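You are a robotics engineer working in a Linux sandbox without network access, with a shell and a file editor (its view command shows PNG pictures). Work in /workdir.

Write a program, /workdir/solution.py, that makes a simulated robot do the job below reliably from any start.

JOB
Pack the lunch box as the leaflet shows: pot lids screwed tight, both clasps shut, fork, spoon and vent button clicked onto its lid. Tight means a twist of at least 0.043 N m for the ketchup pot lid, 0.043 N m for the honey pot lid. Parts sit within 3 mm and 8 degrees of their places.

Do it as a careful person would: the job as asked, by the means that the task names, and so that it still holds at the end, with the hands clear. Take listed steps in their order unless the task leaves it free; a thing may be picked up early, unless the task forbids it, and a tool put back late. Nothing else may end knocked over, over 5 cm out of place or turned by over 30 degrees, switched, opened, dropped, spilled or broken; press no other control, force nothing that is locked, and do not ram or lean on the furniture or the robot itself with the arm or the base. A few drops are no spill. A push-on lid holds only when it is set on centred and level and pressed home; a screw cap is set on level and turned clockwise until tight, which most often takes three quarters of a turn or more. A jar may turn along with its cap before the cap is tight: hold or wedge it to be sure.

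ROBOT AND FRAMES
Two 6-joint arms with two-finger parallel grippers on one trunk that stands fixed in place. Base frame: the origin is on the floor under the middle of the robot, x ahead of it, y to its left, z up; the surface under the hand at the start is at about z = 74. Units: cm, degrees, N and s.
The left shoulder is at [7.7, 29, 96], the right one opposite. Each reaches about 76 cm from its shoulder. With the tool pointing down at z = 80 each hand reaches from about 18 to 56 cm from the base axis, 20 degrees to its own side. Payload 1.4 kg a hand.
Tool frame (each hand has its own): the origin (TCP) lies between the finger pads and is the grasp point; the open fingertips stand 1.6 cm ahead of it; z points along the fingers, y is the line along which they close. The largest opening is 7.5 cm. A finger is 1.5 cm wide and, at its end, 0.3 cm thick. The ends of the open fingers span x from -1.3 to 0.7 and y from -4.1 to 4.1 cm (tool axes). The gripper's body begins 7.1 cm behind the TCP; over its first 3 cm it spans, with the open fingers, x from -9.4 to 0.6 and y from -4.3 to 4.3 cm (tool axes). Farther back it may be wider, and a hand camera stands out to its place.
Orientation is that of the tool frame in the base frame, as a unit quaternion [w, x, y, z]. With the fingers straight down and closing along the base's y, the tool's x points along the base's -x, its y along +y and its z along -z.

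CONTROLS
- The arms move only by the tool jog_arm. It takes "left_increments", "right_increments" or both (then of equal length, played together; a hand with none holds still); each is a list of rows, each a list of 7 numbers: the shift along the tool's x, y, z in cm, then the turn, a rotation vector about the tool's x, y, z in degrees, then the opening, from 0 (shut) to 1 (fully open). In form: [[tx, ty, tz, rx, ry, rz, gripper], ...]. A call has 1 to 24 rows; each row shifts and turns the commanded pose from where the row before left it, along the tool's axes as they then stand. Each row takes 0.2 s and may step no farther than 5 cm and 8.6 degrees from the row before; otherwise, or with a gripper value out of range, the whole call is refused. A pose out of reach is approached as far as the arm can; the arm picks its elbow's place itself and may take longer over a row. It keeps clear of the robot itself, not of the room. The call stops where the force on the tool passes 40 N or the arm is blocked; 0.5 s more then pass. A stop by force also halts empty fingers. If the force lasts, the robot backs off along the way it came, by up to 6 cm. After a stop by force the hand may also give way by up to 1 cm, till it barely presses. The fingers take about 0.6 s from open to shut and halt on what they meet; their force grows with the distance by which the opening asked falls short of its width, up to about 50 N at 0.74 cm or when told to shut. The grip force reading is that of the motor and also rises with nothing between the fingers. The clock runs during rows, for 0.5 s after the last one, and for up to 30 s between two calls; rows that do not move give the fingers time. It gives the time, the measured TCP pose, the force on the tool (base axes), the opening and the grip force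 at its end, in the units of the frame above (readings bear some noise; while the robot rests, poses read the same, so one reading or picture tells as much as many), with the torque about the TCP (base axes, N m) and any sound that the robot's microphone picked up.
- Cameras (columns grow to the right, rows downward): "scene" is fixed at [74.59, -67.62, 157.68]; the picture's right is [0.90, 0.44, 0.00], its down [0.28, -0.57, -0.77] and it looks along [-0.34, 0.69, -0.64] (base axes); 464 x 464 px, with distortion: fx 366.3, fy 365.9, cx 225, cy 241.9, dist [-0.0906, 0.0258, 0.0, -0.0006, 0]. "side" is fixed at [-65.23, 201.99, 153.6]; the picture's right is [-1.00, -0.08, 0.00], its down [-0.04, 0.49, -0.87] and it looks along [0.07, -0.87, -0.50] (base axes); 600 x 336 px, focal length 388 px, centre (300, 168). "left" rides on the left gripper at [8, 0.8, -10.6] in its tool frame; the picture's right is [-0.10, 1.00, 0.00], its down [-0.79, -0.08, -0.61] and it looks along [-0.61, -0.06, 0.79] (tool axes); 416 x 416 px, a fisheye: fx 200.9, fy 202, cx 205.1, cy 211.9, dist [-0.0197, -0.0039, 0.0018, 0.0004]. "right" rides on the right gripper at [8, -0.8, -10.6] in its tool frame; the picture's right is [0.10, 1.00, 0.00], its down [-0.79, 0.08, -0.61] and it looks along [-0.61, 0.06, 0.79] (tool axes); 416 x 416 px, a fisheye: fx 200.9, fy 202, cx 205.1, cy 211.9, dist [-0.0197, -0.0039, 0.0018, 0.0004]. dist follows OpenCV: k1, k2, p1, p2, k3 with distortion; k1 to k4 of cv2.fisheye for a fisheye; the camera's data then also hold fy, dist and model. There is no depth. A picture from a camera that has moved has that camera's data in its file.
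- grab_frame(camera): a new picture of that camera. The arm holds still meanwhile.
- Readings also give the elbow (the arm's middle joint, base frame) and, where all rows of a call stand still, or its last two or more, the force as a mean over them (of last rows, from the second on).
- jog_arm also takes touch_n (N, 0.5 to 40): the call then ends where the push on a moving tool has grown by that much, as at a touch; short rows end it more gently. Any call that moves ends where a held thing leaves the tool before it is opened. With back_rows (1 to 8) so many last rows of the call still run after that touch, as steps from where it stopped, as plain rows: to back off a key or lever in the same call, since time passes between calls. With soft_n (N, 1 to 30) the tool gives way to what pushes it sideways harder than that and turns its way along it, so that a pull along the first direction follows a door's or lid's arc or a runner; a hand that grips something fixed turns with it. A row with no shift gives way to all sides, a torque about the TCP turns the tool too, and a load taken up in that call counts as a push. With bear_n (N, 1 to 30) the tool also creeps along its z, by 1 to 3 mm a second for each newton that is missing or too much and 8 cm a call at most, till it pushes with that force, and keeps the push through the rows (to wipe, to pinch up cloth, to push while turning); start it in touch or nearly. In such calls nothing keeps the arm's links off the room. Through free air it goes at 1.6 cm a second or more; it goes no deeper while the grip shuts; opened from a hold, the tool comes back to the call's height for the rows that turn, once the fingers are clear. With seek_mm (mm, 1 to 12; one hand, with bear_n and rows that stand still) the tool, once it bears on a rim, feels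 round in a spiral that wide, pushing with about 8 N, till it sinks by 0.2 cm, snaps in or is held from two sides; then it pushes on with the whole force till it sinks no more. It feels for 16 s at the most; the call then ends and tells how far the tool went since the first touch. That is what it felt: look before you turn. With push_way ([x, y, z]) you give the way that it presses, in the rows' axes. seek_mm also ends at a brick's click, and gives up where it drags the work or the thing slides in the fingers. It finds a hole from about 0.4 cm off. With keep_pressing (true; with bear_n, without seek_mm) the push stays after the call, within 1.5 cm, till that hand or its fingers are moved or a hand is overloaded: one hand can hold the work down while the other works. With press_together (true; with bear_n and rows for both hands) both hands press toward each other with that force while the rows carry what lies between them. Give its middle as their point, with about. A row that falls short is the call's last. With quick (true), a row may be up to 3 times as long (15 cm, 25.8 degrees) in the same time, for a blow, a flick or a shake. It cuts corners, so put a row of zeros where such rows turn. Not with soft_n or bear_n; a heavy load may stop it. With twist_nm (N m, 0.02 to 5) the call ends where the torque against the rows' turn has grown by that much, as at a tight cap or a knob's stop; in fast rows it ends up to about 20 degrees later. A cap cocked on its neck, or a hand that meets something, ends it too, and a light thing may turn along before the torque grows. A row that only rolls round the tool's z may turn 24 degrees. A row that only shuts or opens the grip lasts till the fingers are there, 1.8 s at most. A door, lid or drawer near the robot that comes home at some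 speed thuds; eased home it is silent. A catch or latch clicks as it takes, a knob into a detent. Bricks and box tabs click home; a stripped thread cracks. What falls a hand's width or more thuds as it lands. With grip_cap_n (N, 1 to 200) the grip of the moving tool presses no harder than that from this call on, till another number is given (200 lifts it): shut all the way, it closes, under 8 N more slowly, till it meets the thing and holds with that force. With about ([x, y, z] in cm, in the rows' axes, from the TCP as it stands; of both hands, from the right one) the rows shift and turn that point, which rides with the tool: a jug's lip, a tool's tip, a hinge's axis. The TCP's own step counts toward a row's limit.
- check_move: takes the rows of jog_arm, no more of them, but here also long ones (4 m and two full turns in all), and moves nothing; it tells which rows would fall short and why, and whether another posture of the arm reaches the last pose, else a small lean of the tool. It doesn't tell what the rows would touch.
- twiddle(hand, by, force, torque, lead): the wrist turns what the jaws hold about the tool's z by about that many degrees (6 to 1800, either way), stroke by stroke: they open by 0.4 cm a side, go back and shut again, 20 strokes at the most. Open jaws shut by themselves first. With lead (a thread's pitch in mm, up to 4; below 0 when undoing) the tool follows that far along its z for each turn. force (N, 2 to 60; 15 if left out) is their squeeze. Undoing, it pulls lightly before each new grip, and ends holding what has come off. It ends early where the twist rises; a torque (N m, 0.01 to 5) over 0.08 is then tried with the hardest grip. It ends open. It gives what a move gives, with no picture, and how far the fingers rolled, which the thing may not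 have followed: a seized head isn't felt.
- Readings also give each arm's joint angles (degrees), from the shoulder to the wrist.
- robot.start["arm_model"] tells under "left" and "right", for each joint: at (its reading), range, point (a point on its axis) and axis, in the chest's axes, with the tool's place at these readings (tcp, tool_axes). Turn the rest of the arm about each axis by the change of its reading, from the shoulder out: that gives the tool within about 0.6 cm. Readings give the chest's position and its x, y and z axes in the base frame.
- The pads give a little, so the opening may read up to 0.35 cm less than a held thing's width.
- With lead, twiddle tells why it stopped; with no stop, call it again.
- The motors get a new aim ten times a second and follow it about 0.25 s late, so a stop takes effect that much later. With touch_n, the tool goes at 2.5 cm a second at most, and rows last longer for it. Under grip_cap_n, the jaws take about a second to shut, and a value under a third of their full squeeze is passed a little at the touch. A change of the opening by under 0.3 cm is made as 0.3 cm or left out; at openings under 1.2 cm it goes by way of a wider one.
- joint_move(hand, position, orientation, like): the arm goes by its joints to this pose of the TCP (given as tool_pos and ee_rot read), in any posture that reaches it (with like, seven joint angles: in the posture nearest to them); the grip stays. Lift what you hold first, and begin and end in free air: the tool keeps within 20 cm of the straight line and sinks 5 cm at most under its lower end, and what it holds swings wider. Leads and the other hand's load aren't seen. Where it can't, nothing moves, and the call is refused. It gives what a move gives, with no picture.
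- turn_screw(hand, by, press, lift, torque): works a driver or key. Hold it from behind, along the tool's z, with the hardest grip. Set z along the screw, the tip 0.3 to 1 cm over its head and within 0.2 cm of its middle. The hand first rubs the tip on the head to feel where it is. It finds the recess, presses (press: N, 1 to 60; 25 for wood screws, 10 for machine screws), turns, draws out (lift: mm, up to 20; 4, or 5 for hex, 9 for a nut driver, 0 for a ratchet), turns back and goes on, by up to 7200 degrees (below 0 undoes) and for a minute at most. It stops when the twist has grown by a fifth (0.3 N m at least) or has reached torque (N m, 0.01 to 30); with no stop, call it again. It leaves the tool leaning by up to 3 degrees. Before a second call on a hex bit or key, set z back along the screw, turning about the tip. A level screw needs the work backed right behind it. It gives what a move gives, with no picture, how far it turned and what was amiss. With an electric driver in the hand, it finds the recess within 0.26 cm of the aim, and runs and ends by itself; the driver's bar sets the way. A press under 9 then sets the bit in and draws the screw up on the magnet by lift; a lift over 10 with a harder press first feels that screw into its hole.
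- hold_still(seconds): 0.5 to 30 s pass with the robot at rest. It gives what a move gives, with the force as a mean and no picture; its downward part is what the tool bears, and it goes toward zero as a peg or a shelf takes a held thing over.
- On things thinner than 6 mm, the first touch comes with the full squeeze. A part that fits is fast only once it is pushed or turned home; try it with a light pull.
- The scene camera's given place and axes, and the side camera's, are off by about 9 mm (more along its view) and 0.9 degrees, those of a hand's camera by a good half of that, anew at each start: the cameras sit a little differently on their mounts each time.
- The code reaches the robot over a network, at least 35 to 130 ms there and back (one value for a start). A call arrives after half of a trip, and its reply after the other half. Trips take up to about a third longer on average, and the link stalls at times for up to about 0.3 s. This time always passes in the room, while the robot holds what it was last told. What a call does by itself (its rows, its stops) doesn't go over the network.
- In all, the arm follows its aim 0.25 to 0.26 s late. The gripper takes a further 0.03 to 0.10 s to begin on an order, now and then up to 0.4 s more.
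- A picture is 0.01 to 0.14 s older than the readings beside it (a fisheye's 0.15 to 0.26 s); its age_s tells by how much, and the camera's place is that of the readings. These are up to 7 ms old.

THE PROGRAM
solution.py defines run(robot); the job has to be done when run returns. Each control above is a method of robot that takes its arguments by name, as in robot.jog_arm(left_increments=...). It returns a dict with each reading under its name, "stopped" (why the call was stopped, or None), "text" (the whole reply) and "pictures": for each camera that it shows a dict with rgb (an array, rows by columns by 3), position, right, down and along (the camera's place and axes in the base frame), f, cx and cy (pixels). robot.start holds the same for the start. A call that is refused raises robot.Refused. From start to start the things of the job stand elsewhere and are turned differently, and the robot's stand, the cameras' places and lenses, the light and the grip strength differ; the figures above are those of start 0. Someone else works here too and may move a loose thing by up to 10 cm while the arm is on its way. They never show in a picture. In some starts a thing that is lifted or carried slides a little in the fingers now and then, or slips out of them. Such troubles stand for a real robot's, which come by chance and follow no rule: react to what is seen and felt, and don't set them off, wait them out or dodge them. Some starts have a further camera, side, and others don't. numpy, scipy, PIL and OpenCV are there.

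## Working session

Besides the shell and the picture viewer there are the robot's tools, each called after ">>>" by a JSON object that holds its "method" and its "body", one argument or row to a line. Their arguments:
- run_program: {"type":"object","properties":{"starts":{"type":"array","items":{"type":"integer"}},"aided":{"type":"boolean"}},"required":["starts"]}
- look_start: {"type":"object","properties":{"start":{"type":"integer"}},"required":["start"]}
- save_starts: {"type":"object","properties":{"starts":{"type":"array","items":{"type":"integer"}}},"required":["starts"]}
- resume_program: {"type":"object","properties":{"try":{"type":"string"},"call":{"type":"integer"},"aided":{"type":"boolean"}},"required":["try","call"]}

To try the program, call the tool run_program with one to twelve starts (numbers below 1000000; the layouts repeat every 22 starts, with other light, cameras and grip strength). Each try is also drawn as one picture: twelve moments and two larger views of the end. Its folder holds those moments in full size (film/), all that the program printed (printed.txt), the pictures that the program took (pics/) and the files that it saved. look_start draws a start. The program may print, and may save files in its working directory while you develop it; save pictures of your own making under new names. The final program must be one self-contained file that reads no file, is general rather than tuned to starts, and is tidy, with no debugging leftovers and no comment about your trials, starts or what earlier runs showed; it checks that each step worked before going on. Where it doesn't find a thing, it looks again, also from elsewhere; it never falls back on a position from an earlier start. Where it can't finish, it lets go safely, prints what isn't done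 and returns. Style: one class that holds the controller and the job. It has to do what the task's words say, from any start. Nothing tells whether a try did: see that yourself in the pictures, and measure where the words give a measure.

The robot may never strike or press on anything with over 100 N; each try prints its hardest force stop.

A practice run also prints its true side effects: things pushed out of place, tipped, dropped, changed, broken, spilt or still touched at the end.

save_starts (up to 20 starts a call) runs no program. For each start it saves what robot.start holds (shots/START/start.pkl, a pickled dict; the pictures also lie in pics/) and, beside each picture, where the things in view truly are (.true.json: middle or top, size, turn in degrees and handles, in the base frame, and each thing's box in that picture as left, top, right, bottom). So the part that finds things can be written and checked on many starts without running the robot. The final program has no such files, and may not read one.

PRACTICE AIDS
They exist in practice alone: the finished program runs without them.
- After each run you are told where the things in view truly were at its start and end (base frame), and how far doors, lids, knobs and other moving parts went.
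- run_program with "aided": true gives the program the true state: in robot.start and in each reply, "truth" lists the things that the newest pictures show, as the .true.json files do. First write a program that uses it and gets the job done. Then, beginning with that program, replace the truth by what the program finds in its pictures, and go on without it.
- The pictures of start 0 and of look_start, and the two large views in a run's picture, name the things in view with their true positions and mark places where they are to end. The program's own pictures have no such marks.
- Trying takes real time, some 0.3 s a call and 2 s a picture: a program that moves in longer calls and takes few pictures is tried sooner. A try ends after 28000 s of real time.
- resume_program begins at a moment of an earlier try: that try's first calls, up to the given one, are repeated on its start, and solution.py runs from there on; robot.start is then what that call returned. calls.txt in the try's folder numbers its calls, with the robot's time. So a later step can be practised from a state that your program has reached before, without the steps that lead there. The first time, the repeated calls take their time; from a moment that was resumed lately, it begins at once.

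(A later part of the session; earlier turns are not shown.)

```bash
cd /workdir && cat src/c_parts.py src/d_control.py
```

```text
# ---------------------------------------------------------------- the gripper

CAMERA_AT = np.array([8.0, 0.8, -10.6])
MOUNT_SPREAD = np.array([0.4, 0.4, 0.5, 0.3, 0.3, 0.3])
POSE_NOISE = np.array([0.04, 0.04, 0.04, 0.12, 0.12, 0.12])
WIDEST, TIP = 7.5, 1.6
FINGER_TIP = [(0.65, 0, TIP), (0.65, 0.27, TIP), (-0.38, 0, TIP), (-0.38, 0.15, TIP)]
FINGER_KINK = [(0.65, 0, -1.04), (0.65, 0.72, -1.04), (-1.2, 0, 0.93), (-1.2, 0.15, 0.93)]
FINGER_ROOT = [(0.65, 0.28, -5), (0.65, 2.34, -5), (-6.35, 0.28, -5), (-6.35, 0.5, -5)]
FINGER_BASE = [(x, y, z) for x in (0.9, -8) for y in (0.2, 3.1) for z in (-4.7, -7)]
PALM = solid(slab((10.4, 9.4, 10), (-4.2, 0, -11.3)), alike="dark")


def nominal_mount(hand):
    """The hand camera's pose in the tool frame, as built."""
    s = SIDE[hand]
    return pose(CAMERA_AT * (1, s, 1), rot((90 + 5.6 * s) * Z) @ rot(-37.75 * X))


@lru_cache(maxsize=200)
def gripper(width):
    parts = ((FINGER_TIP + FINGER_KINK, "dark"), (FINGER_KINK + FINGER_ROOT, "dark"), (FINGER_BASE, None))
    return [solid((np.array(points) + (0, width / 2 + 0.01, 0)) * (1, s, 1), colour, "dark")
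            for s in (1, -1) for points, colour in parts] + [PALM]


@lru_cache(maxsize=200)
def gripper_points(width):
    """Points on the fingers' backs, the hand's body and its camera."""
    tip, kink, root = (np.array(points) for points in (FINGER_TIP, FINGER_KINK, FINGER_ROOT))
    edges = np.concatenate([np.linspace(tip, kink, 5), np.linspace(kink, root, 12)[1:]])
    finger = np.concatenate([*np.linspace(edges[:, 1], edges[:, 3], 5), edges[:, 2], edges[:, 0],
                             np.array(FINGER_BASE) * (0.9, 0.8, 1)]) + (0, width / 2, 0)
    body = [(x, y, -7.1) for x in np.linspace(-9.4, 0.6, 5) for y in np.linspace(-4.5, 4.5, 5)]
    camera = [(x, y, z) for x, z in ((6, -10), (8, -9.3), (10.5, -11.5)) for y in (-2.5, 0, 2.5)]
    return np.concatenate([finger, finger * (1, -1, 1), body, camera])


def pinching(point, axes):
    """The tool pose whose fingertips close on a point, the lowest of them level with it."""
    low = (np.array(FINGER_TIP + FINGER_KINK) @ axes.T)[:, 2].min()
    middle = axes @ (-0.1, 0, 1.1)
    return pose(np.subtract(point, (*middle[:2], low)), axes)


# ---------------------------------------------------------------- the lunch box and its parts
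# Each part's origin lies under its middle and its x runs lengthwise; the box's x points to the rings.

TABLE, MAT, MAT_SIZE = 74.0, 74.8, np.array([73.6, 34.1])
BOX_SIZE, FLOOR = (23.5, 14.97, 5.6), 0.3
HINGE, CLASP_OPEN, CLASP_SHUT = np.array([12.15, 0, 3.94]), -6.0, 90.0
LID_TOP = 1.1


def block(colour, size, corner=0.0, edge=0.0, at=(0, 0, 0), alike=None):
    return solid(slab(size, np.add(at, size[2] / 2 * Z), corner, edge), colour, alike)


def disc(colour, radius, height, edge, at=(0, 0, 0), alike=None, stretch=1.0):
    rim = [(radius - edge * (1 - np.cos(a)), edge * (1 - np.sin(a))) for a in np.radians([0, 45, 90])]
    return solid(lathe(rim + [(r, height - z) for r, z in rim], at, stretch), colour, alike)


def pot(colour, alike=None):
    return [disc(colour, 2.02, 2.75, 0.1, alike=alike), disc(colour, 1.85, 0.9, 0.1, 2.47 * Z, alike)]


def cup(colour):
    return [solid(lathe([(2.19, 0), (2.82, 2.56), (2.8, 2.6)]), colour)]


def fork_head(start, end, half, thickness, at):
    neck = [(x, s * y, z) for x, y in ((start, 0.48), (3.2, half), (3.4, half))
            for s in (1, -1) for z in (0, thickness)]
    return [solid(np.add(neck, at), "orange")] + [
        block("orange", (end - 3.2, 0.42, thickness), at=np.add(at, (end / 2 + 1.6, k * (half - 0.21), 0)))
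        for k in (-1, 0, 1)]


def clasp_frame(end, angle):
    """The frame of the clasp at one end of the box (1 or -1), raised by this angle."""
    return pose(turn=(90 - 90 * end) * Z) @ pose(HINGE, -angle * Y)


@lru_cache(maxsize=200)
def clasp(end, angle):
    return [solid(carry(clasp_frame(end, angle), slab(size, at)), "orange")
            for size, at in (((2.97, 5.92, 0.32), (1.4, 0, 0)), ((0.32, 5.92, 1.16), (2.73, 0, 0.42)))]


def prism(size, corner=0.0, at=(0, 0), wall=None):
    """An upright obstacle; with a wall's thickness it is hollow."""
    return Record(size=np.array(size), corner=corner, at=np.array([*at, 0]), wall=wall)


def kind(size, period, bodies, width, tips, squeeze, alongs=(0,), prisms=None):
    """A kind of part.  It looks the same after a turn by `period` (0 if round).  It is held over `width`
    at one of the places `alongs`, with the fingertips `tips` above its foot and a force of `squeeze`."""
    corner = size[0] / 2 if period == 0 else min(size[1] / 2, 0.6)
    return Record(size=np.array(size), corner=corner, period=period, bodies=bodies, colour=bodies[0].colour,
                  width=width, tips=tips, squeeze=squeeze, alongs=alongs, prisms=prisms or [prism(size, corner)])


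BOX_SHELL = solid(np.r_[slab((23.5, 14.97, 1), 5.1 * Z, 0.87, 0.08), slab((23.19, 14.66, 2), Z, 0.87, 0.33)], "teal")
BOX_LUGS = [block(None, (0.9, 8.2, 1.0), at=(12.1 * end, 0, 3.45)) for end in (1, -1)]
BOX_WALLS = [block(None, size, at=np.multiply(at, side)) for side in (1, -1)
             for size, at in (((23.3, 0.3, 5.6), (0, 7.33, 0)), ((0.3, 14.8, 5.6), (11.6, 0, 0)))]
LID_BODIES = [
    block("green", (23.7, 15.2, 0.06), 1.0, at=(LID_TOP - 0.06) * Z),
    block("teal", (7.95, 1.31, 2.1), 0.3, 0.3, 0.75 * Z),
    disc("teal", 0.385, 0.72, 0.03, (-8.03, 0, LID_TOP)),
    disc("purple", 1.365, 0.02, 0.005, (3.62, -4.425, LID_TOP), stretch=1.525),
    *fork_head(1.4, 5.85, 1.1, 0.02, (0, 4.425, LID_TOP)),
    *[block("teal", (0.76, 0.3, 0.58), 0.06, 0.06, (x, y + side, LID_TOP))
      for x in (-4.71, 0.71) for y in (-4.425, 4.425) for side in (-0.873, 0.873)]]
TOMATO = solid(lathe([(1.47 * np.sin(a), 1.39 * (1 - np.cos(a))) for a in np.radians(np.arange(7.5, 180, 15))]), "red")

BOX_PRISMS = [prism((23.2, 14.67, 5.6), 0.72, wall=0.3), prism((23, 14.5, FLOOR)),
              *[prism((3.4, 8.2, 4.8), at=(13.45 * end, 0)) for end in (1, -1)],
              *[prism((1.15, 0.6, 4.7), at=(x, y)) for x in (-3.9, 3.9) for y in (-6.9, 6.9)]]
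LID_PRISMS = [prism((23.7, 15.2, LID_TOP), 1.0), prism((7.95, 1.31, 2.85)), prism((0.8, 0.8, 1.8), 0.4, (-8.03, 0)),
              *[prism((0.76, 2.05, 1.7), at=(x, y)) for x in (-4.71, 0.71) for y in (-4.425, 4.425)]]
CUP_PRISMS = [prism((5.4, 5.4, 2.6), 2.7, wall=0.25)]
CUP_TAPER = 13.5

KINDS = {
    "box": kind(BOX_SIZE, 360, [BOX_SHELL], 0.3, 3.0, 40, prisms=BOX_PRISMS),
    "rack": kind((10.4, 6.6, 1.7), 180, [block(None, (10.2, 6.2, 1.6))], 0, 0, 0),
    "divider": kind((14.2, 0.4, 4.5), 180, [block("green", (14.2, 0.4, 4.5))], 0.4, 2.4, 30, (0, -2, 2)),
    "ice pack": kind((12.5, 4.2, 1.4), 180, [block("blue", (12.5, 4.15, 1.42), 0.5, 0.45)], 4.2, 0.5, 20,
                     (0, -1.5, 1.5, -3.5, 3.5)),
    "bread": kind((9.7, 3.5, 1.65), 180, [block("yellow", (9.6, 3.48, 1.65), 0.7, 0.3)], 3.5, 0.3, 3.5),
    "purple cup": kind((5.6, 5.6, 2.6), 0, cup("purple"), 0.3, 1.1, 10, prisms=CUP_PRISMS),
    "pink cup": kind((5.6, 5.6, 2.6), 0, cup("pink"), 0.3, 1.1, 10, prisms=CUP_PRISMS),
    "cheese": kind((3.4, 3.4, 2.0), 0, [disc("cream", 1.68, 2.0, 0.42, alike="yellow")], 3.4, 0.9, 3.5),
    "tomato": kind((3.0, 3.0, 2.8), 0, [TOMATO], 3.0, 0.9, 3.5),
    "honey pot": kind((4.1, 4.1, 3.4), 0, pot("amber", "yellow"), 4.05, 1.6, 15),
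    "ketchup pot": kind((4.1, 4.1, 3.4), 0, pot("red"), 4.05, 1.6, 15),
    "honey pot lid": kind((4.3, 4.3, 1.2), 0, [disc("yellow", 2.14, 1.2, 0.08)], 4.3, 0.3, 15),
    "ketchup pot lid": kind((4.3, 4.3, 1.2), 0, [disc("red", 2.14, 1.2, 0.08)], 4.3, 0.3, 15),
    "box lid": kind((23.7, 15.2, 2.85), 360, LID_BODIES, 1.3, 1.45, 45, (0, -2, 2), LID_PRISMS),
    "vent button": kind((2.2, 2.2, 1.3), 0, [disc("white", 1.08, 1.3, 0.15)], 2.15, 0.3, 30),
    "spoon": kind((11.4, 2.6, 1.1), 360, [block("purple", (7.35, 1.2, 1.12), 0.25, 0.25, -2.02 * X),
                                          disc("purple", 1.31, 0.28, 0.03, (3.64, 0, 0.03), stretch=1.56)],
                  1.2, 0.25, 35, (-2.05,)),
    "fork": kind((11.4, 2.1, 1.1), 360, [block("orange", (7.35, 1.22, 1.12), 0.25, 0.25, -2.02 * X),
                                         *fork_head(1.45, 5.65, 1.04, 0.25, 0.03 * Z)], 1.2, 0.25, 35, (-2.05,))}
NEEDED = [name for name in KINDS if name not in ("box", "rack")] + ["divider", "bread"]


@lru_cache(maxsize=None)
def grips(name):
    """The ways to hold a kind: each a tool pose in the part's frame, and how awkward it is."""
    part, out = KINDS[name], []
    for pitch in (0, 7, 14, 21, 28, 35):
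        cost = (pitch / 20) ** 2
        if name.endswith("cup"):
            for side in (1, -1):
                wall = pose((0, side * 2.12, 0), -side * CUP_TAPER * X)
                out.append((wall @ pinching(part.tips * Z, tool_axes(0, pitch)), cost))
        else:
            out += [(pinching((along, 0, part.tips), tool_axes(flip, pitch)), cost + abs(along - part.alongs[0]) / 2)
                    for along in part.alongs for flip in ((0, 180) if part.period == 360 else (0,))]
    return out


def symmetries(name):
    return [pose(turn=angle * Z) for angle in range(0, 360, KINDS[name].period or 15)]


def rounded_distance(points, size, corner):
    """How far points lie outside a rounded rectangle about the origin; below zero inside it."""
    beyond = np.abs(points[..., :2]) - np.asarray(size)[:2] / 2 + corner
    return norm(np.maximum(beyond, 0)) + np.minimum(beyond.max(-1), 0) - corner


def beside(name, points):
    """How far points in a part's own frame lie beside its footprint."""
    if name == "mat":
        return rounded_distance(points, MAT_SIZE, 1.0)
    return rounded_distance(points, KINDS[name].size, KINDS[name].corner)


def candidates(name, votes, angles, count):
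    """The places and headings at which a map best shows a footprint with nothing around it."""
    half = int(norm((MAT_SIZE if name == "mat" else KINDS[name].size)[:2]) / 2 / MAP_CELL) + 7
    grid = (np.indices((2 * half + 1,) * 2).transpose(1, 2, 0) - half) * MAP_CELL
    best, turned, out = np.zeros(MAP_SHAPE, np.float32), np.zeros(MAP_SHAPE), []
    for angle in angles:
        away = beside(name, grid @ rot(angle * Z)[:2, :2])
        inside, band = (away < 0) & (away > -2), (away > 0.2) & (away < 1.4)
        score = cv2.filter2D(votes, -1, np.float32(inside / inside.sum() - band / band.sum()))
        turned[score > best], best = angle, np.maximum(best, score)
    while len(out) < count and best.max() > 0.12:
        cell = np.unravel_index(np.argmax(best), MAP_SHAPE)
        out.append(pose((*cell_places(cell), MAT), turned[cell] * Z))
        cv2.circle(best, tuple(map(int, cell[::-1])), 10, 0, -1)
    return out


def overlaps(part, name, T):
    """Whether a thing of this kind at T would lie where the part does."""
    return min(beside(part.name, (inv(part.T) @ T)[:3, 3]), beside(name, (inv(T) @ part.T)[:3, 3])) < 0.5
class LunchPacker:
    """Drives both arms by what their cameras show, and packs the box step by step."""

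    def __init__(self, robot):
        self.robot = robot
        self.arms = [Record(hand=hand, slots=slice(30 * i, 30 * i + 30), mount=nominal_mount(hand), q=None,
                            way=np.zeros(6), opening=WIDEST, held=None, gains=np.ones(3))
                     for i, hand in enumerate(SIDE)]
        self.state = np.r_[ERRORS_MEAN.ravel(), ERRORS_MEAN.ravel()]
        self.doubt = np.diag(np.r_[ERRORS_SPREAD.ravel(), ERRORS_SPREAD.ravel(), np.ones(6)] ** 2)
        self.box, self.parts, self.mat = Record(name="box", T=None, packed=None), [], None
        self.read(robot.start)
        for arm in self.arms:
            arm.aim = arm.q.copy()

    # ------------------------------------------------------------ moving

    def read(self, reply):
        self.reply = reply
        for arm in self.arms:
            w, *xyz = reply[arm.hand + "_ee_rot"]
            T = pose(reply[arm.hand + "_tool_pos"], Rotation.from_quat([*xyz, w]).as_matrix())
            q = np.delete(reply[arm.hand + "_joint angles"], 2)
            J = jacobian(arm.hand, q) / READING_NOISE[:, None]
            q += np.linalg.solve(J.T @ J + np.eye(6) / 0.035 ** 2, J.T @ (gap(T, forward(arm.hand, q)) / READING_NOISE))
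            if arm.q is not None:
                arm.way = np.clip(arm.way + (q - arm.q) / 0.2, -1, 1)
            arm.q, arm.width = q, reply[arm.hand + "_width"]
            arm.force = np.array(reply.get(arm.hand + "_mean force", reply[arm.hand + "_wrist_force"]))

    def errors(self, arm):
        return self.state[arm.slots].reshape(5, 6)

    def tool(self, arm):
        """The true pose of the tool, as far as it is known."""
        return true_tool(arm.hand, arm.q, arm.way, self.errors(arm))

    def joints(self, arm, T, margin=0.0):
        """The joint readings for a true tool pose; None where it is out of reach."""
        q = true_joints(arm.hand, T, self.errors(arm))
        return q if q is not None and (q > JOINT_LOW + margin).all() and (q < JOINT_HIGH - margin).all() else None

    @staticmethod
    def rows(arm, aims):
        """The rows that take the arm's command through these joint angles."""
        rows = []
        for aim in np.clip(aims, JOINT_LOW - 3, JOINT_HIGH + 1):
            step = gap(forward(arm.hand, aim), forward(arm.hand, arm.aim))
            count = int(max(norm(step[:3]) / 4.6, norm(step[3:]) / 8.0)) + 1
            poses = [forward(arm.hand, q) for q in np.linspace(arm.aim, aim, count + 1)]
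            for before, after in zip(poses, poses[1:]):
                change = inv(before) @ after
                rows.append([*map(float, change[:3, 3]), *map(float, rotvec(change))])
            arm.aim = aim
        return rows

    def send(self, *moves, rest=2, **options):
        """Plays (arm, joint aims) pairs together; tells why the robot stopped early, if it did."""
        plans = [(arm, self.rows(arm, aims)) for arm, aims in moves]
        count = max(len(rows) for _, rows in plans) + rest
        for first in range(0, count, 24):
            self.read(self.robot.jog_arm(**options, **{
                arm.hand + "_increments": [row + [float(np.clip(arm.opening / WIDEST, 0, 1))]
                                           for row in (rows + [[0.0] * 6] * count)[first:min(first + 24, count)]]
                for arm, rows in plans}))
            if self.reply["stopped"]:
                for arm, _ in plans:
                    arm.aim = arm.q.copy()
                return self.reply["stopped"]
        return None

    def led(self, arm, path):
        """Joint aims that run ahead of the path by what the joints' friction holds back."""
        aims, last, lead = [], arm.q, np.clip(arm.aim - arm.q, -JOINT_PLAY, JOINT_PLAY)
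        slack, way = self.errors(arm)[2], arm.way
        for q in path:
            change = q - slack * way - last
            moves = np.abs(change) > 0.08
            way = np.where(moves, np.sign(change), way)
            lead = np.where(moves, way * JOINT_PLAY, lead)
            last = np.where(moves, q - slack * way, last)
            aims.append(last + lead)
        return aims

    def line(self, arm, start, end, pace):
        """Joint angles along a straight line of the tool, easing off at both ends."""
        first, last = (true_joints(arm.hand, T, self.errors(arm)) for T in (start, end))
        if last is None:
            raise RuntimeError("a place is out of reach")
        first = arm.q if first is None else first
        count = int(max(norm(end[:3, 3] - start[:3, 3]) / pace, np.abs(last - first).max() / min(3 * pace, 7))) + 1
        count += count // 3
        path = []
        for k in range(1, count + 1):
            part = k / count - 0.25 * np.sin(2 * np.pi * k / count) / np.pi
            blend = first + (last - first) * part
            T = true_tool(arm.hand, blend, 0, self.errors(arm))
            T[:3, 3] = start[:3, 3] + (end[:3, 3] - start[:3, 3]) * part
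            q = self.joints(arm, T)
            path.append(blend if q is None else q)
        return path

    def route(self, arm, poses, pace):
        path, start = [], self.tool(arm)
        for end in poses:
            path += self.line(arm, start, end, pace)
            start = end
        return arm, self.led(arm, path)

    def go(self, arm, *poses, pace=3.0, **options):
        """Moves the tool through true poses, `pace` cm to a row."""
        return self.send(self.route(arm, poses, pace), **options)

    def nudge(self, arm, change):
        """Turns joints by small angles, taking up the friction of those that turn back."""
        way = np.sign(change)
        ahead = np.maximum((arm.aim - arm.q) * way, 0.8 * JOINT_PLAY)
        self.send((arm, [np.where(change == 0, arm.aim, arm.q + change + way * ahead)]), rest=1)

    def shortfall(self, arm, goal, point):
        """How the shoulder and the wrist have to turn to bring a point of the tool where the goal has it."""
        tool = self.tool(arm)
        J = shifted_origin(tool[:3, :3] @ point) @ jacobian(arm.hand, arm.q)
        miss = gap(goal @ pose(point), tool @ pose(point))
        change = np.zeros(6)
        change[[1, 3, 4, 5]] = np.linalg.solve(J[np.ix_([0, 1, 2, 5], [1, 3, 4, 5])], miss[[0, 1, 2, 5]])
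        return change, J

    def poise(self, arm, goal, point, tolerance, height=0.45):
        """Stands the tool just over its goal, so that the shoulder alone can bring it down there.

        A single joint keeps to its arc whatever the friction does, and the wrist trims most finely.
        """
        q = self.joints(arm, goal)
        if q is None:
            raise LookupError("a place is out of reach")
        q[1] += height / jacobian(arm.hand, q)[2, 1]
        self.go(arm, true_tool(arm.hand, q, 0, self.errors(arm)), pace=1.3)
        self.trim(arm, goal, point, tolerance)

    def trim(self, arm, goal, point, tolerance):
        for _ in range(5):
            change, J = self.shortfall(arm, goal, point)
            change[:3] = 0
            change[np.abs(change) * (norm(J[:3].T) + 0.12 * np.abs(J[5])) < tolerance] = 0
            if not change.any():
                break
            self.nudge(arm, change)

    def sink(self, arm, goal, point, tries=2):
        """Brings the tool down by the shoulder; tells how far over the goal it stays."""
        for _ in range(tries):
            change, J = self.shortfall(arm, goal, point)
            if -change[1] * J[2, 1] < 0.07:
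                break
            self.nudge(arm, change * (0, 1, 0, 0, 0, 0))
        return (carry(self.tool(arm), point) - carry(goal, point))[2]

    def bearing(self, arm, q, force, point):
        """The joint aims with which the arm, standing at q, pushes with a force at a point of the tool."""
        J = shifted_origin(forward(arm.hand, q)[:3, :3] @ point) @ jacobian(arm.hand, q)
        extra = np.degrees(J[:3].T @ force) / 100 / STIFFNESS
        return q + extra + np.clip(extra, -JOINT_PLAY, JOINT_PLAY)

    def grip(self, arm, opening, squeeze=200, rest=5):
        arm.opening = opening
        self.send((arm, [arm.aim]), rest=rest, grip_cap_n=squeeze)
```

```bash
cd /workdir && cat src/e_see.py src/f_views.py src/g_survey.py src/h_find.py
```

```text
    # ------------------------------------------------------------ seeing

    def look(self, arm):
        picture = self.robot.grab_frame(camera=arm.hand)["pictures"][arm.hand]
        view = make_view(picture, np.eye(4), arm.gains)
        view.held = arm.held and (arm.held.name, arm.held.in_hand)
        view.picture, view.arm, view.q, view.way, view.width = picture, arm, arm.q.copy(), arm.way.copy(), arm.width
        return self.placed(view)

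    def placed(self, view):
        """Gives a view its camera's pose, by the present calibration."""
        view.tool = true_tool(view.arm.hand, view.q, view.way, self.errors(view.arm))
        view.T = view.tool @ view.arm.mount
        view.blockers = [(body, view.tool) for body in gripper(round(view.width, 1))]
        if view.held:
            view.blockers += [(body, view.tool @ view.held[1]) for body in KINDS[view.held[0]].bodies]
        return view

    def fit_mount(self, arm, views):
        """Finds how the camera sits on the hand from where it sees the fingers."""
        built = nominal_mount(arm.hand)
        lever = shifted_origin(-built[:3, 3])
        sights = [(Record(**{**vars(view), "T": built, "blockers": []}), gripper(round(view.width, 1)))
                  for view in views]
        found = fit(sights, np.eye(4), lever @ np.diag(MOUNT_SPREAD ** 2) @ lever.T, (16, 10, 6, 4, 3, 2, 2))
        arm.mount = inv(found.T) @ built
        return found

    def box_doubt(self, view):
        """How the unknowns shift the box in a view, and how far off it may therefore be seen."""
        lever = shifted_origin(self.box.T[:3, 3] - view.tool[:3, 3])
        slope = np.zeros((6, len(self.doubt)))
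        slope[:, view.arm.slots] = -lever @ error_slopes(view.arm.hand, view.q, view.way)
        slope[:, -6:] = np.eye(6)
        return slope, slope @ self.doubt @ slope.T + lever @ np.diag(POSE_NOISE ** 2) @ lever.T

    def learn(self, view, found):
        """Lets a fit of the box improve both the arm's calibration and the box's pose."""
        slope, spread = self.box_doubt(view)
        gain = self.doubt @ slope.T @ np.linalg.inv(spread)
        step = gain @ gap(found.T, self.box.T)
        self.doubt -= gain @ (spread - found.cov) @ gain.T
        self.state += step[:-6]
        self.box.T = nudged(self.box.T, step[-6:])
    def over(self, arm, point, turn=0.0, pitch=0.0):
        """Tool axes above a point, turned and pitched from the way the arm reaches out to it."""
        return tool_axes(np.degrees(np.arctan2(point[1] - 30 * SIDE[arm.hand], point[0] - 6)) + turn, pitch)

    def within_reach(self, arm, T):
        """T, drawn back toward the shoulder as far as the arm needs."""
        inward = unit(np.r_[(6, 30 * SIDE[arm.hand]) - T[:2, 3], 0])
        for back in np.arange(0, 40, 1.0):
            if self.joints(arm, moved(T, back * inward), 2) is not None:
                return moved(T, back * inward)
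        raise RuntimeError("a place is out of reach")

    def vantage(self, arm, point, distance, turn=0.0, pitch=10.0):
        """A tool pose from which the camera sees the point clear of the fingers."""
        axes = self.over(arm, point, turn, pitch)
        return self.within_reach(arm, pose(point - axes @ (CAMERA_AT + distance * unit(Z - 0.25 * X)), axes))

    def home(self, arm):
        return pose((25, 38 * SIDE[arm.hand], 99), tool_axes(0, 0))
    # ------------------------------------------------------------ the first survey

    def balance(self, arm, views):
        """Takes the camera's colour cast out of its pictures, and finds its mount."""
        mean = np.mean([view.rgb[view.valid].mean(0) for view in views], 0)
        arm.gains = np.array([0.98, 1.0, 0.885]) * mean[1] / mean
        for view in views:
            vars(view).update(vars(make_view(view.picture, view.T, arm.gains)))
        self.fit_mount(arm, views)
        for view in views:
            self.placed(view)

    def spot_box(self, views):
        """The box's rough pose, up to a half turn; None if it does not show."""
        teal = mapper(views, MAT + 3)(lambda view: tint(view, "teal")) > 0.5
        patch = largest_patch(cv2.morphologyEx(np.uint8(teal), cv2.MORPH_OPEN, np.ones((9, 9))))
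        return pose((*patch[0], MAT), patch[1] * Z) if patch and patch[2] > 18 and patch[3] > 10 else None

    def loosen_box(self, shift=3.0, turn=6.0):
        """Forgets exactly where the box stands."""
        self.doubt[-6:] = self.doubt[:, -6:] = 0
        self.doubt[-6:, -6:] = np.diag([shift, shift, 0.02, 0.05, 0.05, turn]) ** 2

    def sight_box(self, view):
        """Fits the box in a view and learns from it; gives its pose as seen from there, or None."""
        spread = self.box_doubt(self.placed(view))[1]
        reaches = (24, 20, 16, 12, 8, 6, 4, 3, 2, 2) if spread[0, 0] + spread[1, 1] > 0.25 else (5, 3, 2, 2)
        found = fit([(view, self.box_bodies())], self.box.T, spread, reaches)
        if found.support < 0.5 or found.count < 40:
            return None
        from_tool = inv(view.tool) @ found.T
        self.learn(view, found)
        return self.placed(view).tool @ from_tool

    def box_bodies(self):
        return [BOX_SHELL] + BOX_LUGS + clasp(1, CLASP_OPEN) + clasp(-1, CLASP_OPEN)

    def calibrate(self, views):
        """Learns the arms' errors from views of the box, the nearest first."""
        views = sorted(views, key=lambda view: norm(view.T[:3, 3] - self.box.T[:3, 3]))
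        for _ in range(2):
            self.doubt = np.diag(np.r_[ERRORS_SPREAD.ravel(), ERRORS_SPREAD.ravel(), np.ones(6)] ** 2)
            self.loosen_box()
            seen = [self.sight_box(view) is not None for view in views]
        for view in views:
            self.placed(view)
        return seen

    def overview(self, arm):
        """Pictures of the table from high over the arm's side of it."""
        side, views = SIDE[arm.hand], []
        for x, y, turn, pitch in ((34, 40, -10, 0), (51, 43, -15, 14), (54, 28, 0, 18), (47, 10, 0, 14), (35, 10, 10, 0)):
            place = (x, y * side, 97)
            self.go(arm, self.within_reach(arm, pose(place, self.over(arm, place, turn * side, pitch))), pace=4.5)
            views.append(self.look(arm))
        return views

    def circle_box(self, arm):
        """Pictures of the box from postures as different as may be."""
        views = []
        for distance, turn, pitch in ((25, -45, 20), (21, 10, 24), (28, 60, 8), (23, -5, 2)):
            T = self.vantage(arm, self.box.T[:3, 3] + 3 * Z, distance, turn * SIDE[arm.hand], pitch)
            self.go(arm, self.within_reach(arm, moved(T, max(86 - T[2, 3], 0) * Z)), pace=4.5)
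            views.append(self.look(arm))
        return views

    def survey(self):
        """Calibrates both arms and finds the mat, the box and the parts."""
        self.send(*[self.route(arm, [self.home(arm)], 4.5) for arm in self.arms])
        views = []
        for arm in self.arms[::-1]:
            wide = self.overview(arm)
            self.balance(arm, wide)
            self.box.T = self.spot_box(wide)
            if self.box.T is None:
                raise RuntimeError("the box is not to be seen")
            views += wide + self.circle_box(arm)
            self.go(arm, self.home(arm), pace=4.5)
        self.calibrate(views)
        self.find_mat(views)
        if self.ring_end(views) < 0:
            self.box.T = self.box.T @ pose(turn=180 * Z)
        for view in views:
            view.blockers.append((BOX_SHELL, self.box.T))
        self.parts = self.search(NEEDED, views, [self.box])
        first, second = self.named("divider")
        self.parts.append(Record(name="rack", packed=None,
                                 T=pose((*(first.T + second.T)[:2, 3] / 2, MAT), heading(first.T) * Z)))

    def named(self, name):
        return [part for part in self.parts if part.name == name]
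    # ------------------------------------------------------------ finding the parts

    def find_mat(self, views):
        def beige(view):
            red, green, blue = cv2.split(view.soft + 1)
            warmth = (red - blue) / green
            return np.where((np.abs(warmth - 0.08) < 0.24) & (red > 0.85 * green), ramp(warmth, 0.0, 0.15), 0.5)
        found = candidates("mat", mapper(views, MAT)(beige), np.arange(78, 102, 0.5), 1)
        if not found:
            raise RuntimeError("the mat is not to be seen")
        self.mat = found[0]

    def off_mat(self, points):
        return beside("mat", carry(inv(self.mat), points))

    def ring_end(self, views):
        """Above zero if the rings lie toward the box's x, below zero if they lie the other way."""
        angles = np.radians(np.arange(0, 360, 10))
        circle = np.c_[np.cos(angles), np.sin(angles), 0 * angles]
        total = 0.0
        for view in views:
            eye = view.T[:3, 3]
            walls = [(body, self.box.T) for body in BOX_WALLS] + view.blockers
            for end in (1, -1):
                rings = carry(self.box.T, [np.concatenate([circle * radius + (7.8 * end, side, 0.6) for side in (3.6, -3.6)])
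                                           for radius in np.arange(1.7, 2.9, 0.1)])
                pixels = project(view, rings)
                free = np.min([entry(body, T, eye, unit(rings[6] - eye)) for body, T in walls], 0) > norm(rings[6] - eye)
                shade = np.log(sample(view.soft, pixels)[..., 1] + 5)
                ridge = np.minimum(np.abs(np.diff(shade, 2, 0)).sum(0), 0.6)[free & in_picture(view, pixels[6])]
                total += end * ridge.mean() if len(ridge) > 20 else 0
        return total

    def resting(self, name, T):
        """A part's likely pose where it lies at T, and how unsure that is."""
        size = KINDS[name].size
        corners = carry(T, [(i * size[0] / 2, j * size[1] / 2, 0) for i in (-1, 1) for j in (-1, 1)])
        middle, nearest = self.off_mat(T[:3, 3]), self.off_mat(corners).min()
        if name == "divider":
            return pose((*T[:2, 3], MAT + 0.5), heading(T) * Z), np.array([1, 1, 0.2, 0.5, 0.5, 8])
        if middle < -1.0 or nearest > 1.0:
            return pose((*T[:2, 3], MAT if middle < 0 else TABLE), heading(T) * Z), np.array([1, 1, 0.2, 0.5, 0.5, 8])
        tilt = min(np.degrees(1.0 / size[1]), 12)
        return pose((*T[:2, 3], MAT - 0.3), heading(T) * Z), np.array([1, 1, 0.4, tilt, tilt, 8])

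    def showing(self, views, point, count):
        """The nearest views in which nothing known hides the point."""
        def shows(view):
            way = point - view.T[:3, 3]
            return in_picture(view, project(view, point[None]))[0] and all(
                entry(body, T, view.T[:3, 3], unit(way)[None])[0] > norm(way) for body, T in view.blockers)
        return sorted(filter(shows, views), key=lambda view: norm(point - view.T[:3, 3]))[:count]

    def examine(self, name, T, views):
        """Fits a kind near T in several views, and rates how much it looks the part."""
        bodies = KINDS[name].bodies
        views = self.showing(views, carry(T, KINDS[name].size[2] * 0.7 * Z), 7)
        if len(views) < 2:
            return Record(name=name, T=T, rating=0.0, packed=None)
        for reaches in ((10, 7, 5, 3), (3, 2, 2)):
            prior, spread = self.resting(name, T)
            T = fit([(view, bodies) for view in views], T, spread, reaches, prior).T
        ratings = [fit([(view, bodies)], T, (0.12, 0.12, 0.05, 0.5, 0.5, 0.5), (3, 2)) for view in views]
        rating = np.mean([found.support * (1.2 - 0.6 * min(found.miss, 1)) for found in ratings])
        afloat = max(abs(T[2, 3] - prior[2, 3]) - spread[2], 0)
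        return Record(name=name, T=T, rating=rating / (1 + (afloat / 0.7) ** 2), packed=None)

    def search(self, names, views, taken=()):
        """Finds one part for each name, apart from the places that are taken; the missing are left out."""
        maps, found = {}, []
        for name in set(names):
            part = KINDS[name]
            z = MAT + round(0.7 * part.size[2])
            if z not in maps:
                maps[z] = mapper(views, z)
            votes = maps[z](lambda view: tint(view, part.colour))
            angles = range(0, 180 if part.period else 1, 5)
            for T in candidates(name, votes, angles, 1 + 3 * names.count(name)):
                if self.off_mat(T[:3, 3]) < 16 and not any(overlaps(other, name, T) for other in taken):
                    found += [self.examine(name, self.resting(name, T)[0] @ pose(turn=turn * Z), views)
                              for turn in ((0, 180) if part.period == 360 else (0,))]
        self.found = found
        spots = []
        for part in sorted(found, key=lambda part: -part.rating):
            spot = next((spot for spot in spots if overlaps(next(iter(spot.values())), part.name, part.T)), None)
            if spot is None:
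                spots.append({part.name: part})
            else:
                spot.setdefault(part.name, part)
        ratings = np.array([[spot[name].rating if name in spot else 0 for spot in spots] for name in names])
        return [spots[k][names[i]] for i, k in zip(*linear_sum_assignment(-ratings)) if ratings[i, k] > 0.25]
```

```bash
cd /workdir && cat src/i_plan.py src/j_handle.py ex/rec.py ex/e6.py ex/e7.py build.py dev2.py vv.py t_c.py
```

```text
    # ------------------------------------------------------------ planning

    def where(self, part):
        return part.T if part.packed is None else self.box.T @ part.packed

    def things(self, *but):
        """The names and poses of all known things, but for the given ones."""
        return [(part.name, self.where(part)) for part in (self.box, *self.parts)
                if not any(part is other for other in but)]

    @staticmethod
    def obstacles(things, near, radius=16):
        return [(item, inv(T)) for name, T in things for item in KINDS[name].prisms
                if norm(carry(T, item.at)[:2] - near[:2]) < radius + norm(item.size[:2]) / 2]

    def room(self, points, obstacles):
        """How far points stay beside everything that is as high as they are."""
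        ground = np.where(self.off_mat(points) < 0.2, MAT, TABLE)
        if (points[:, 2] < ground + 0.05).any() or ((points[:, 0] < 18) & (points[:, 2] < 92)).any():
            return -1.0
        least = 1.5
        for item, to_local in obstacles:
            local = carry(to_local, points) - item.at
            away = rounded_distance(local[local[:, 2] < item.size[2] + 0.1], item.size, item.corner)
            if len(away):
                least = min(least, (np.abs(away) - item.wall / 2 if item.wall else away).min())
        return least

    def strain(self, arm, T, lift):
        """How awkward a tool pose and the way up from it are for an arm; infinite out of reach."""
        low = self.joints(arm, T, 3)
        high = None if low is None else self.joints(arm, moved(T, lift * Z), 3)
        if high is None:
            return np.inf
        return (max(0, 62 - high[2]) / 20) ** 2 + (max(0, abs(low[5]) - 70) / 40) ** 2 + (low[5] / 200) ** 2

    def best_hold(self, arm, name, T, grip, obstacles, lift):
        """The best tool pose for holding a part at T with a grip, among the part's symmetries."""
        best = Record(cost=np.inf)
        points = gripper_points(round(KINDS[name].width + 0.2, 1))
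        for turn in symmetries(name):
            tool = T @ turn @ grip
            cost = self.strain(arm, tool, lift)
            if cost < best.cost:
                room = self.room(carry(tool, points), obstacles)
                cost += 0.25 / (room + 0.05) - 0.16 if room > 0.1 else np.inf
                if cost < best.cost:
                    best = Record(cost=cost, tool=tool, room=room, turn=turn)
        return best

    def plan(self, part, start, goal, things, arms=None):
        """The easiest way for one arm to take a part from start to goal; None if there is none."""
        ends = [(T, self.obstacles(things, T[:3, 3])) for T in (start, goal)]
        best = None
        for arm in arms or self.arms:
            for grip, cost in grips(part.name):
                holds = []
                for T, obstacles in ends:
                    if cost < (best.cost if best else np.inf):
                        holds.append(self.best_hold(arm, part.name, T, grip, obstacles, 5))
                        cost += holds[-1].cost
                if cost < (best.cost if best else np.inf):
                    best = Record(cost=cost, arm=arm, grip=grip, take=holds[0], put=holds[1])
        return best
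    # ------------------------------------------------------------ handling the parts

    def among(self, view, part):
        """The view with all that may hide the part as its blockers."""
        near = self.where(part)[:3, 3] if part is not view.arm.held else view.tool[:3, 3]
        blockers = [(body, view.tool) for body in gripper(round(view.width, 1))]
        for name, T in self.things(part, view.arm.held):
            away = beside(name, carry(inv(T), near))
            if name == "box":
                blockers += [(body, T) for body in BOX_WALLS + self.box_bodies()[1:]]
            elif away < 12 and not (name.endswith("cup") and away < 0):
                blockers += [(body, T) for body in KINDS[name].bodies]
        return Record(**{**vars(view), "blockers": blockers})

    def lowest(self, arm, T):
        points = gripper_points(0.0)
        if arm.held:
            points = np.concatenate([points] + [carry(arm.held.in_hand, body.points)
                                                for body in KINDS[arm.held.name].bodies])
        return carry(T, points)[:, 2].min()

    def travel(self, arm, T):
        """Takes the tool to T, no higher than it must to clear what lies on the way."""
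        here = self.tool(arm)
        way = np.linspace(here[:3, 3], T[:3, 3], 16)
        width = 7 + (KINDS[arm.held.name].size[0] / 2 if arm.held else 0)
        top = max([MAT] + [place[2, 3] + KINDS[name].size[2] for name, place in self.things(arm.held)
                           if beside(name, carry(inv(place), way)).min() < width])
        rises = [max(top + 2.0 - self.lowest(arm, end), 0) for end in (here, T)]
        poses = [self.within_reach(arm, moved(end, rise * Z)) for end, rise in zip((here, T), rises) if rise > 0.4]
        self.go(arm, *poses, T, pace=3.0 if arm.held else 4.5)

    def locate(self, part, view):
        """Finds a lying part anew from close by."""
        T = self.where(part)
        spread = self.resting(part.name, T)[1] * (1, 1, 1.3, 1, 1, 1)
        found = fit([(self.among(view, part), KINDS[part.name].bodies)], T, spread, (16, 12, 8, 5, 3, 2, 2))
        self.note("locate", part.name, gap(found.T, T), found.support, found.miss, view=view, part=(part.name, found.T))
        if found.support < 0.45:
            raise LookupError(f"the {part.name} is not where it was")
        part.T, part.packed = found.T, None

    def measure(self, arm, view, slide=0.15):
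        """Finds how the held part sits in the fingers."""
        part = arm.held
        axes = np.kron(np.eye(2), view.tool[:3, :3])
        spread = axes @ np.diag(np.array([slide, 0.08, slide, 1.5, 20 * slide, 1.5]) ** 2) @ axes.T
        found = fit([(self.among(view, part), KINDS[part.name].bodies)], view.tool @ part.in_hand, spread, (8, 5, 3, 2, 2))
        self.note("measure", part.name, gap(inv(view.tool) @ found.T, part.in_hand), found.support, found.miss,
                  view=view, part=(part.name, found.T))
        part.in_hand = inv(view.tool) @ found.T

    def pick(self, part, plan):
        arm, kind = plan.arm, KINDS[part.name]
        arm.opening = min(kind.width + 0.2 + 1.1 * plan.take.room, WIDEST)
        self.travel(arm, moved(plan.take.tool, 5 * Z))
        self.locate(part, self.look(arm))
        part.T = part.T @ plan.take.turn
        goal = part.T @ plan.grip
        self.go(arm, moved(goal, max(kind.size[2] - kind.tips + 0.7, 2) * Z), moved(goal, 0.2 * Z), pace=1.8, rest=0)
        self.trim(arm, goal, TIP * Z, 0.2)
        self.sink(arm, moved(goal, 0.05 * Z), TIP * Z)
        self.grip(arm, 0, kind.squeeze)
        self.note("picked", gap(self.tool(arm), goal), arm.width, self.reply[arm.hand + "_grasp_force"])
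        if abs(arm.width - kind.width) > 0.7:
            raise LookupError(f"the fingers missed the {part.name}")
        part.in_hand = nudged(inv(plan.grip), gap(inv(self.tool(arm)) @ part.T, inv(plan.grip)) * (1, 0, 1, 0, 1, 0))
        arm.held = part
        self.go(arm, moved(self.tool(arm), 4 * Z), pace=1.8, rest=0)

    def sighted(self, arm, place, slide):
        """The tool pose that brings the held part to a place in the box, by a new picture of both."""
        view = self.look(arm)
        box = self.sight_box(view)
        if box is None:
            raise LookupError("the box is not where it was")
        self.measure(arm, view, slide)
        self.seen_box = box
        return box @ place @ inv(arm.held.in_hand)

    def pressed(self, arm, force, point, at=None):
        """Pushes down with a force and eases off again; gives the tool's pose under the load."""
        q = arm.q.copy() if at is None else self.joints(arm, at)
        self.send((arm, [self.bearing(arm, q, -force * part * Z, point) for part in (0.3, 0.6, 0.85, 1)]))
        loaded = self.tool(arm)
        self.note("pressed", force, arm.force)
        self.send((arm, [self.bearing(arm, arm.q, -force * part * Z, point) for part in (0.5, 0.0)]), rest=0)
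        return loaded

    def release(self, arm, opening):
        part = arm.held
        part.T, arm.held = self.tool(arm) @ part.in_hand, None
        self.grip(arm, opening, rest=3)

    def rise(self, arm, height):
        """Draws the fingertips straight up to a height."""
        tool = self.tool(arm)
        self.go(arm, self.within_reach(arm, moved(tool, max(height - self.lowest(arm, tool), 1) * Z)), pace=1.3)
import pickle,os,time,traceback
np.set_printoptions(precision=2,suppress=True,linewidth=200)
class Rec:
    """records calls for offline use"""
    def __init__(s,robot): s._r=robot; s.start=robot.start; s.Refused=robot.Refused; s.n=0; s.f=open('calls.pkl','wb'); s.truth=robot.start.get('truth'); pickle.dump(('start',{},robot.start),s.f)
    def __getattr__(s,name):
        def call(**k):
            t=time.time(); r=getattr(s._r,name)(**k); s.n+=1; r['wall']=(t,time.time()-t)
            if r.get('truth'): s.truth=r['truth']
            if r.get('stopped'): print('#%d STOP'%s.n,r['stopped'][:150])
            if r.get('sound') or r.get('sounds'): print('#%d SOUND'%s.n,r.get('sound') or r.get('sounds'))
            pickle.dump((name,k,{a:b for a,b in r.items() if a!='pictures'}),s.f); s.f.flush(); return r
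        return call
QUIET=[False]
def _fmt(a):
    if isinstance(a,np.ndarray): return '['+' '.join('%.2f'%x if abs(x)<10 else '%.1f'%x for x in a.ravel()).replace('0.','.')+']'
    return '%.2f'%a if isinstance(a,(float,np.floating)) else str(a)
def note(self,*a,view=None,part=None):
    line='#%d '%self.robot.n+' '.join(map(_fmt,a))
    open('log.txt','a').write(line+'\n')
    if not QUIET[0]: print(line)
    if view is not None:
        pic=dict(view.picture); pic['rgb']=cv2.imencode('.png',pic['rgb'])[1]
        with open('views.pkl','ab') as f: pickle.dump(dict(n=self.robot.n,line=line,pic=pic,T=view.T,tool=view.tool,width=view.width,gains=view.arm.gains,part=part,things=self.things() if self.mat is not None else None,held=view.held),f)
LunchPacker.note=note
def save(p,tag=''):
    pickle.dump({k:v for k,v in vars(p).items() if k not in('robot','found','reply')},open('state_%d.pkl'%p.robot.n,'wb')); open('log.txt','a').write('#%d SAVED %s\n'%(p.robot.n,tag))
    if not QUIET[0]: print('#%d saved'%p.robot.n,tag)
def load(p,run,n):
    vars(p).update(pickle.load(open('/workdir/runs/%s/state_%d.pkl'%(run,n),'rb'))); p.robot.n=n
def true_local(p,name):
    """pose of a thing in the box frame, by the truth"""
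    tr=p.robot.truth or []; b=[t for t in tr if t['name']=='lunch box']
    if not b: return 'no truth'
    B=pose(np.subtract(b[0]['centre'],(0,0,2.8)),b[0]['yaw']*Z)
    return [np.r_[carry(inv(B),t['centre'])[:2],t['foot_top_z'][0]-B[2,3],wrapped(t['yaw']-b[0]['yaw']),t['tilt']] for t in tr if name in t['name'] and norm(carry(inv(B),t['centre'])[:2])<13]
def run(robot):
    robot=Rec(robot); p=LunchPacker(robot); t=time.time()
    p.survey(); save(p,'survey'); print(time.time()-t)
    for part,u in zip(sorted(p.named('divider'),key=lambda d:-d.T[1,3]),(-3.9,3.9)):
        L=pose((u,0,FLOOR),90*Z)
        plan=p.plan(part,part.T,p.box.T@L,p.things(part)); arm=plan.arm
        p.note('plan',arm.hand,plan.cost,plan.grip[:3,3],lean(plan.grip))
        p.pick(part,plan); save(p,'picked')
        L=L@plan.put.turn
        p.travel(arm,moved(p.box.T@L@inv(part.in_hand),6.8*Z))
        v=p.look(arm); B=p.sight_box(v); p.measure(arm,v,.3)
        foot=part.in_hand[:3,3]
        G=moved(B@L@inv(part.in_hand),5.3*Z); p.poise(arm,G,foot,.03)
        v=p.look(arm); B2=p.sight_box(v); p.measure(arm,v,.05); p.note('box',gap(B2,B)); B=B2
        foot=part.in_hand[:3,3]; G=B@L@inv(part.in_hand)
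        def st(t): p.note(t,gap(inv(B)@p.tool(arm)@part.in_hand,L),arm.aim-arm.q,arm.force)
        p.trim(arm,moved(G,5.3*Z),foot,.03); st('trim')
        p.sink(arm,moved(G,5.1*Z),foot); st('wall')
        p.trim(arm,moved(G,4.4*Z),foot,.03); st('trim')
        p.sink(arm,moved(G,4.1*Z),foot); st('rib')
        for h in (3.3,2,0.8,-.2):
            p.go(arm,moved(G,h*Z),pace=.6); st(h)
        p.release(arm,2.0); p.rise(arm,MAT+7.5); v=p.look(arm); B=p.sight_box(v); p.locate(part,v); part.packed=inv(B)@part.T
        p.note('end',gap(part.packed,L),*true_local(p,'divider')); save(p,'divider')
    print(time.time()-t)
TRUE={'bread':'bread','purple cup':'purple','pink cup':'pink'}
def run(robot):
    robot=Rec(robot); p=LunchPacker(robot); t=time.time(); load(p,'015_start3',100); last=p.arms[1]
    for n,at,y,entry,drop in [('ice pack',(-7.8,0,.3),90,0,.6),('bread',(-7.8,0,1.72),90,0,0),('bread',(-7.8,0,3.37),90,0,0),('purple cup',(0,-3.6,.3),0,0,0),('pink cup',(0,3.6,.3),0,0,0),('cheese',(0,-3.6,.45),0,0,.2),('tomato',(0,3.6,.45),0,0,0),('honey pot',(7.8,-3.6,.3),0,.55,0),('ketchup pot',(7.8,3.6,.3),0,.55,0)]:
      try:
        part=[k for k in p.named(n) if k.packed is None][0]; L=pose(np.add(at,drop*Z),y*Z)
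        plan=p.plan(part,part.T,p.box.T@L,p.things(part))
        if plan is None: print('no plan',n,part.T[:3,3],lean(part.T)); continue
        arm=plan.arm
        if arm is not last: p.travel(last,p.home(last))
        last=arm
        p.note('PLAN',n,arm.hand,plan.cost,180-lean(plan.grip),plan.take.room,plan.put.room)
        p.pick(part,plan); L=L@plan.put.turn
        p.travel(arm,moved(p.box.T@L@inv(part.in_hand),(7-L[2,3])*Z))
        G=p.sighted(arm,L,.3); foot=part.in_hand[:3,3]
        def st(t): p.note(t,gap(inv(p.seen_box)@p.tool(arm)@part.in_hand,L),arm.q[2])
        p.poise(arm,moved(G,entry*Z),foot,.04 if entry else .08)
        if entry:
            G=p.sighted(arm,L,.05); foot=part.in_hand[:3,3]; p.trim(arm,moved(G,entry*Z),foot,.04)
        p.sink(arm,moved(G,-.05*Z),foot); st('down')
        if entry: p.pressed(arm,6,foot); st('pressed')
        p.release(arm,max(arm.width+.2+min(plan.put.room,.8),1.25)); p.rise(arm,MAT+7); v=p.look(arm); B=p.sight_box(v); p.locate(part,v); part.packed=inv(B)@part.T
        p.note('END',gap(part.packed,L),*true_local(p,TRUE.get(n,n))); save(p,n)
      except LookupError as e:
        print(e); arm.held=None; p.grip(arm,arm.width+1.5); p.rise(arm,MAT+8)
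    print(time.time()-t)
#!/usr/bin/env python3
import sys,glob
s='\n\n'.join(open(f).read().strip('\n')+'\n' for f in sorted(glob.glob('/workdir/src/[a-d]_*.py')))
s+=''.join('\n'+open(f).read().strip('\n')+'\n' for f in sorted(glob.glob('/workdir/src/[e-y]_*.py')))
s+='\n\n'+'\n\n'.join(open(f).read() for f in (['/workdir/ex/rec.py']+sys.argv[1:] if sys.argv[1:] else ['/workdir/src/z_run.py']))
open('/workdir/solution.py','w').write(s); compile(s,'solution.py','exec'); print(len(s.splitlines()),'lines')
from dev import *
def packer(start,robot=None):
    s=''.join(open(f).read().strip('\n')+'\n\n' for f in sorted(glob.glob('/workdir/src/[d-y]_*.py')))
    import dev
    exec(compile(s,'cls','exec'),vars(dev))
    return dev.LunchPacker(robot or Record(start=start))
def logviews(p,run,s):
    L=pickle.load(open(f'{run}/log.pkl','rb')); st=pickle.load(open(f'shots/{s}/start.pkl','rb')); cmd={h:toolpose(st,h) for h in SIDE}; out=[]
    for e in L:
        if e[0]=='jog':
            for r in e[2]: cmd[e[1]]=cmd[e[1]]@pose(r[:3],r[3:6])
        elif e[0]=='pic' and e[1] in SIDE:
            arm=p.arms[list(SIDE).index(e[1])]; p.read(e[3]); arm.aim=inverse(e[1],cmd[e[1]])
            if arm.aim is None or np.abs(arm.aim-arm.q).max()>3: arm.aim=arm.q
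            p.robot=Record(grab_frame=lambda camera:e[2]); out.append(p.look(arm))
    return out
def unpack(d):
    v=make_view(d['pic'],d['T']); v.tool=d['tool']; v.width=d['width']; v.blockers=[(b,v.tool) for b in gripper(round(v.width,1))]; return v
def zoom(v,P,size,sc=8,items=(),pts=(),gam=.8,n=420):
    """a pinhole picture looking at P, upright, `size` cm wide"""
    e=v.T[:3,3]; f=unit(np.array(P,float)-e); r=unit(np.cross(f,Z)); d=np.cross(f,r); k=size/n
    i,j=np.meshgrid(np.arange(n)-n/2,np.arange(n)-n/2); G=np.array(P)+i[...,None]*k*r+j[...,None]*k*d
    im=cv2.remap(v.rgb,project(v,G).astype(np.float32),None,cv2.INTER_LANCZOS4); im=np.ascontiguousarray((255*(im/255).clip(0,1)**gam).astype(np.uint8)[...,::-1])
    D=norm(np.array(P)-e)
    def px(Q): Q=np.array(Q,float)-e; return np.c_[Q@r,Q@d]/(Q@f)[:,None]*D/k+n/2
    for bodies,T in items:
        l=outline(v,bodies,T,spacing=1.5)
        if l is None: continue
        ee,w=find_edges(v,l,2)
        for p,a,b in zip(px(l.points),ee,w): cv2.circle(im,tuple(np.int32(p*16)),16,(255,255,255) if b>.5 and abs(a)<1 else (0,0,0),-1,cv2.LINE_AA,4)
    for Q in pts:
        for p in px(Q): cv2.circle(im,tuple(np.int32(p*16)),20,(0,255,255),-1,cv2.LINE_AA,4)
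    return im
def loadcalls(run):
    f=open(f'{run}/calls.pkl','rb'); out=[]
    while True:
        try: out.append(pickle.load(f))
        except EOFError: return out
def runpic(run,n,cam):
    d=json.load(open(f'{run}/pics/{n:03d}_{cam}.json')); d['rgb']=cv2.imread(f'{run}/pics/{n:03d}_{cam}.png')[...,::-1]; return d
def rundir(s): return sorted(glob.glob(f'/workdir/runs/01[34]_start{s}'))[0]
def surveyed(s,run=None):
    """packer and its views from a logged run"""
    run=run or rundir(s); C=loadcalls(run); p=packer(C[0][2]); out=[]
    fs=[f for f in sorted(glob.glob(run+'/pics/*.png'),key=lambda f:int(os.path.basename(f).split('_')[0])) if not os.path.basename(f).startswith('000_')]
    for name,k,r in C[1:]:
        if name=='grab_frame':
            f=fs.pop(0); n,cam=os.path.basename(f)[:-4].split('_'); pic=runpic(run,int(n),cam)
            if cam in SIDE:
                p.robot=Record(grab_frame=lambda camera:{'pictures':{cam:pic}}); out.append(p.look(p.arms[list(SIDE).index(cam)]))
        elif 'left_tool_pos' in r: p.read(r)
    return p,out
TN={'lunch box':'box','egg bread finger':'bread','pink snack cup':'pink cup','purple snack cup':'purple cup','cherry tomato':'tomato','round cheese':'cheese','lunch box lid':'box lid','lunch fork':'fork','lunch spoon':'spoon'}
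def ready(s):
    p,V=surveyed(s); p.state,p.doubt,A,T=pickle.load(open(f'v/cal{s}.pkl','rb')); p.box=Record(name='box',T=T)
    for a,(m,g) in zip(p.arms,A): a.mount,a.gains=m,g
    for v in V: vars(v).update(vars(make_view(v.picture,v.T,v.arm.gains))); p.placed(v)
    return p,V
"""vv.py RUN n.. : views noted at these call numbers, with the models drawn"""
from dev2 import *
run=sys.argv[1]; want=[int(a) for a in sys.argv[2:] if a.isdigit()]; Z_=[float(a[1:]) for a in sys.argv[2:] if a[0]=='z']; f=open(f'runs/{run}/views.pkl','rb'); ims=[]
while True:
    try: d=pickle.load(f)
    except EOFError: break
    if d['n'] not in want: continue
    d['pic']['rgb']=cv2.imdecode(d['pic']['rgb'],1); v=make_view(d['pic'],d['T'],d['gains']); v.blockers=[(b,d['tool']) for b in gripper(round(d['width'],1))]
    it=[(KINDS[d['part'][0]].bodies,d['part'][1])] if d['part'] else []
    if Z_: im=zoom(v,carry(d['part'][1],.5*Z),Z_[0],items=it if 'raw' not in sys.argv else [],n=400)
    else: im=cv2.resize(draw(v,it+[([BOX_SHELL],d['things'][0][1])],2),(500,500),interpolation=cv2.INTER_AREA)
    ims.append(label(im,d['line'][:28]))
sheet(ims,min(len(ims),4 if Z_ else 3))
from dev2 import *
run=sys.argv[1]; C=loadcalls(run); off=int(sys.argv[2]); h=sys.argv[3]
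for rng in sys.argv[4:]:
  a,b=map(int,rng.split('-'))
  for n in range(a,b+1):
    name,k,r=C[n-off]
    if name=='grab_frame': continue
    rows=np.array(k.get(h+'_increments',[[0]*7])); print(n,name[:3],len(rows),'sum',rows[:,:3].sum(0),'pos',np.array(r[h+'_tool_pos']),'q',np.delete(r[h+'_joint angles'],2),'F',np.array(r[h+'_wrist_force']),'w',r[h+'_width'],r[h+'_grasp_force'],(r['stopped'] or '')[:0])
```

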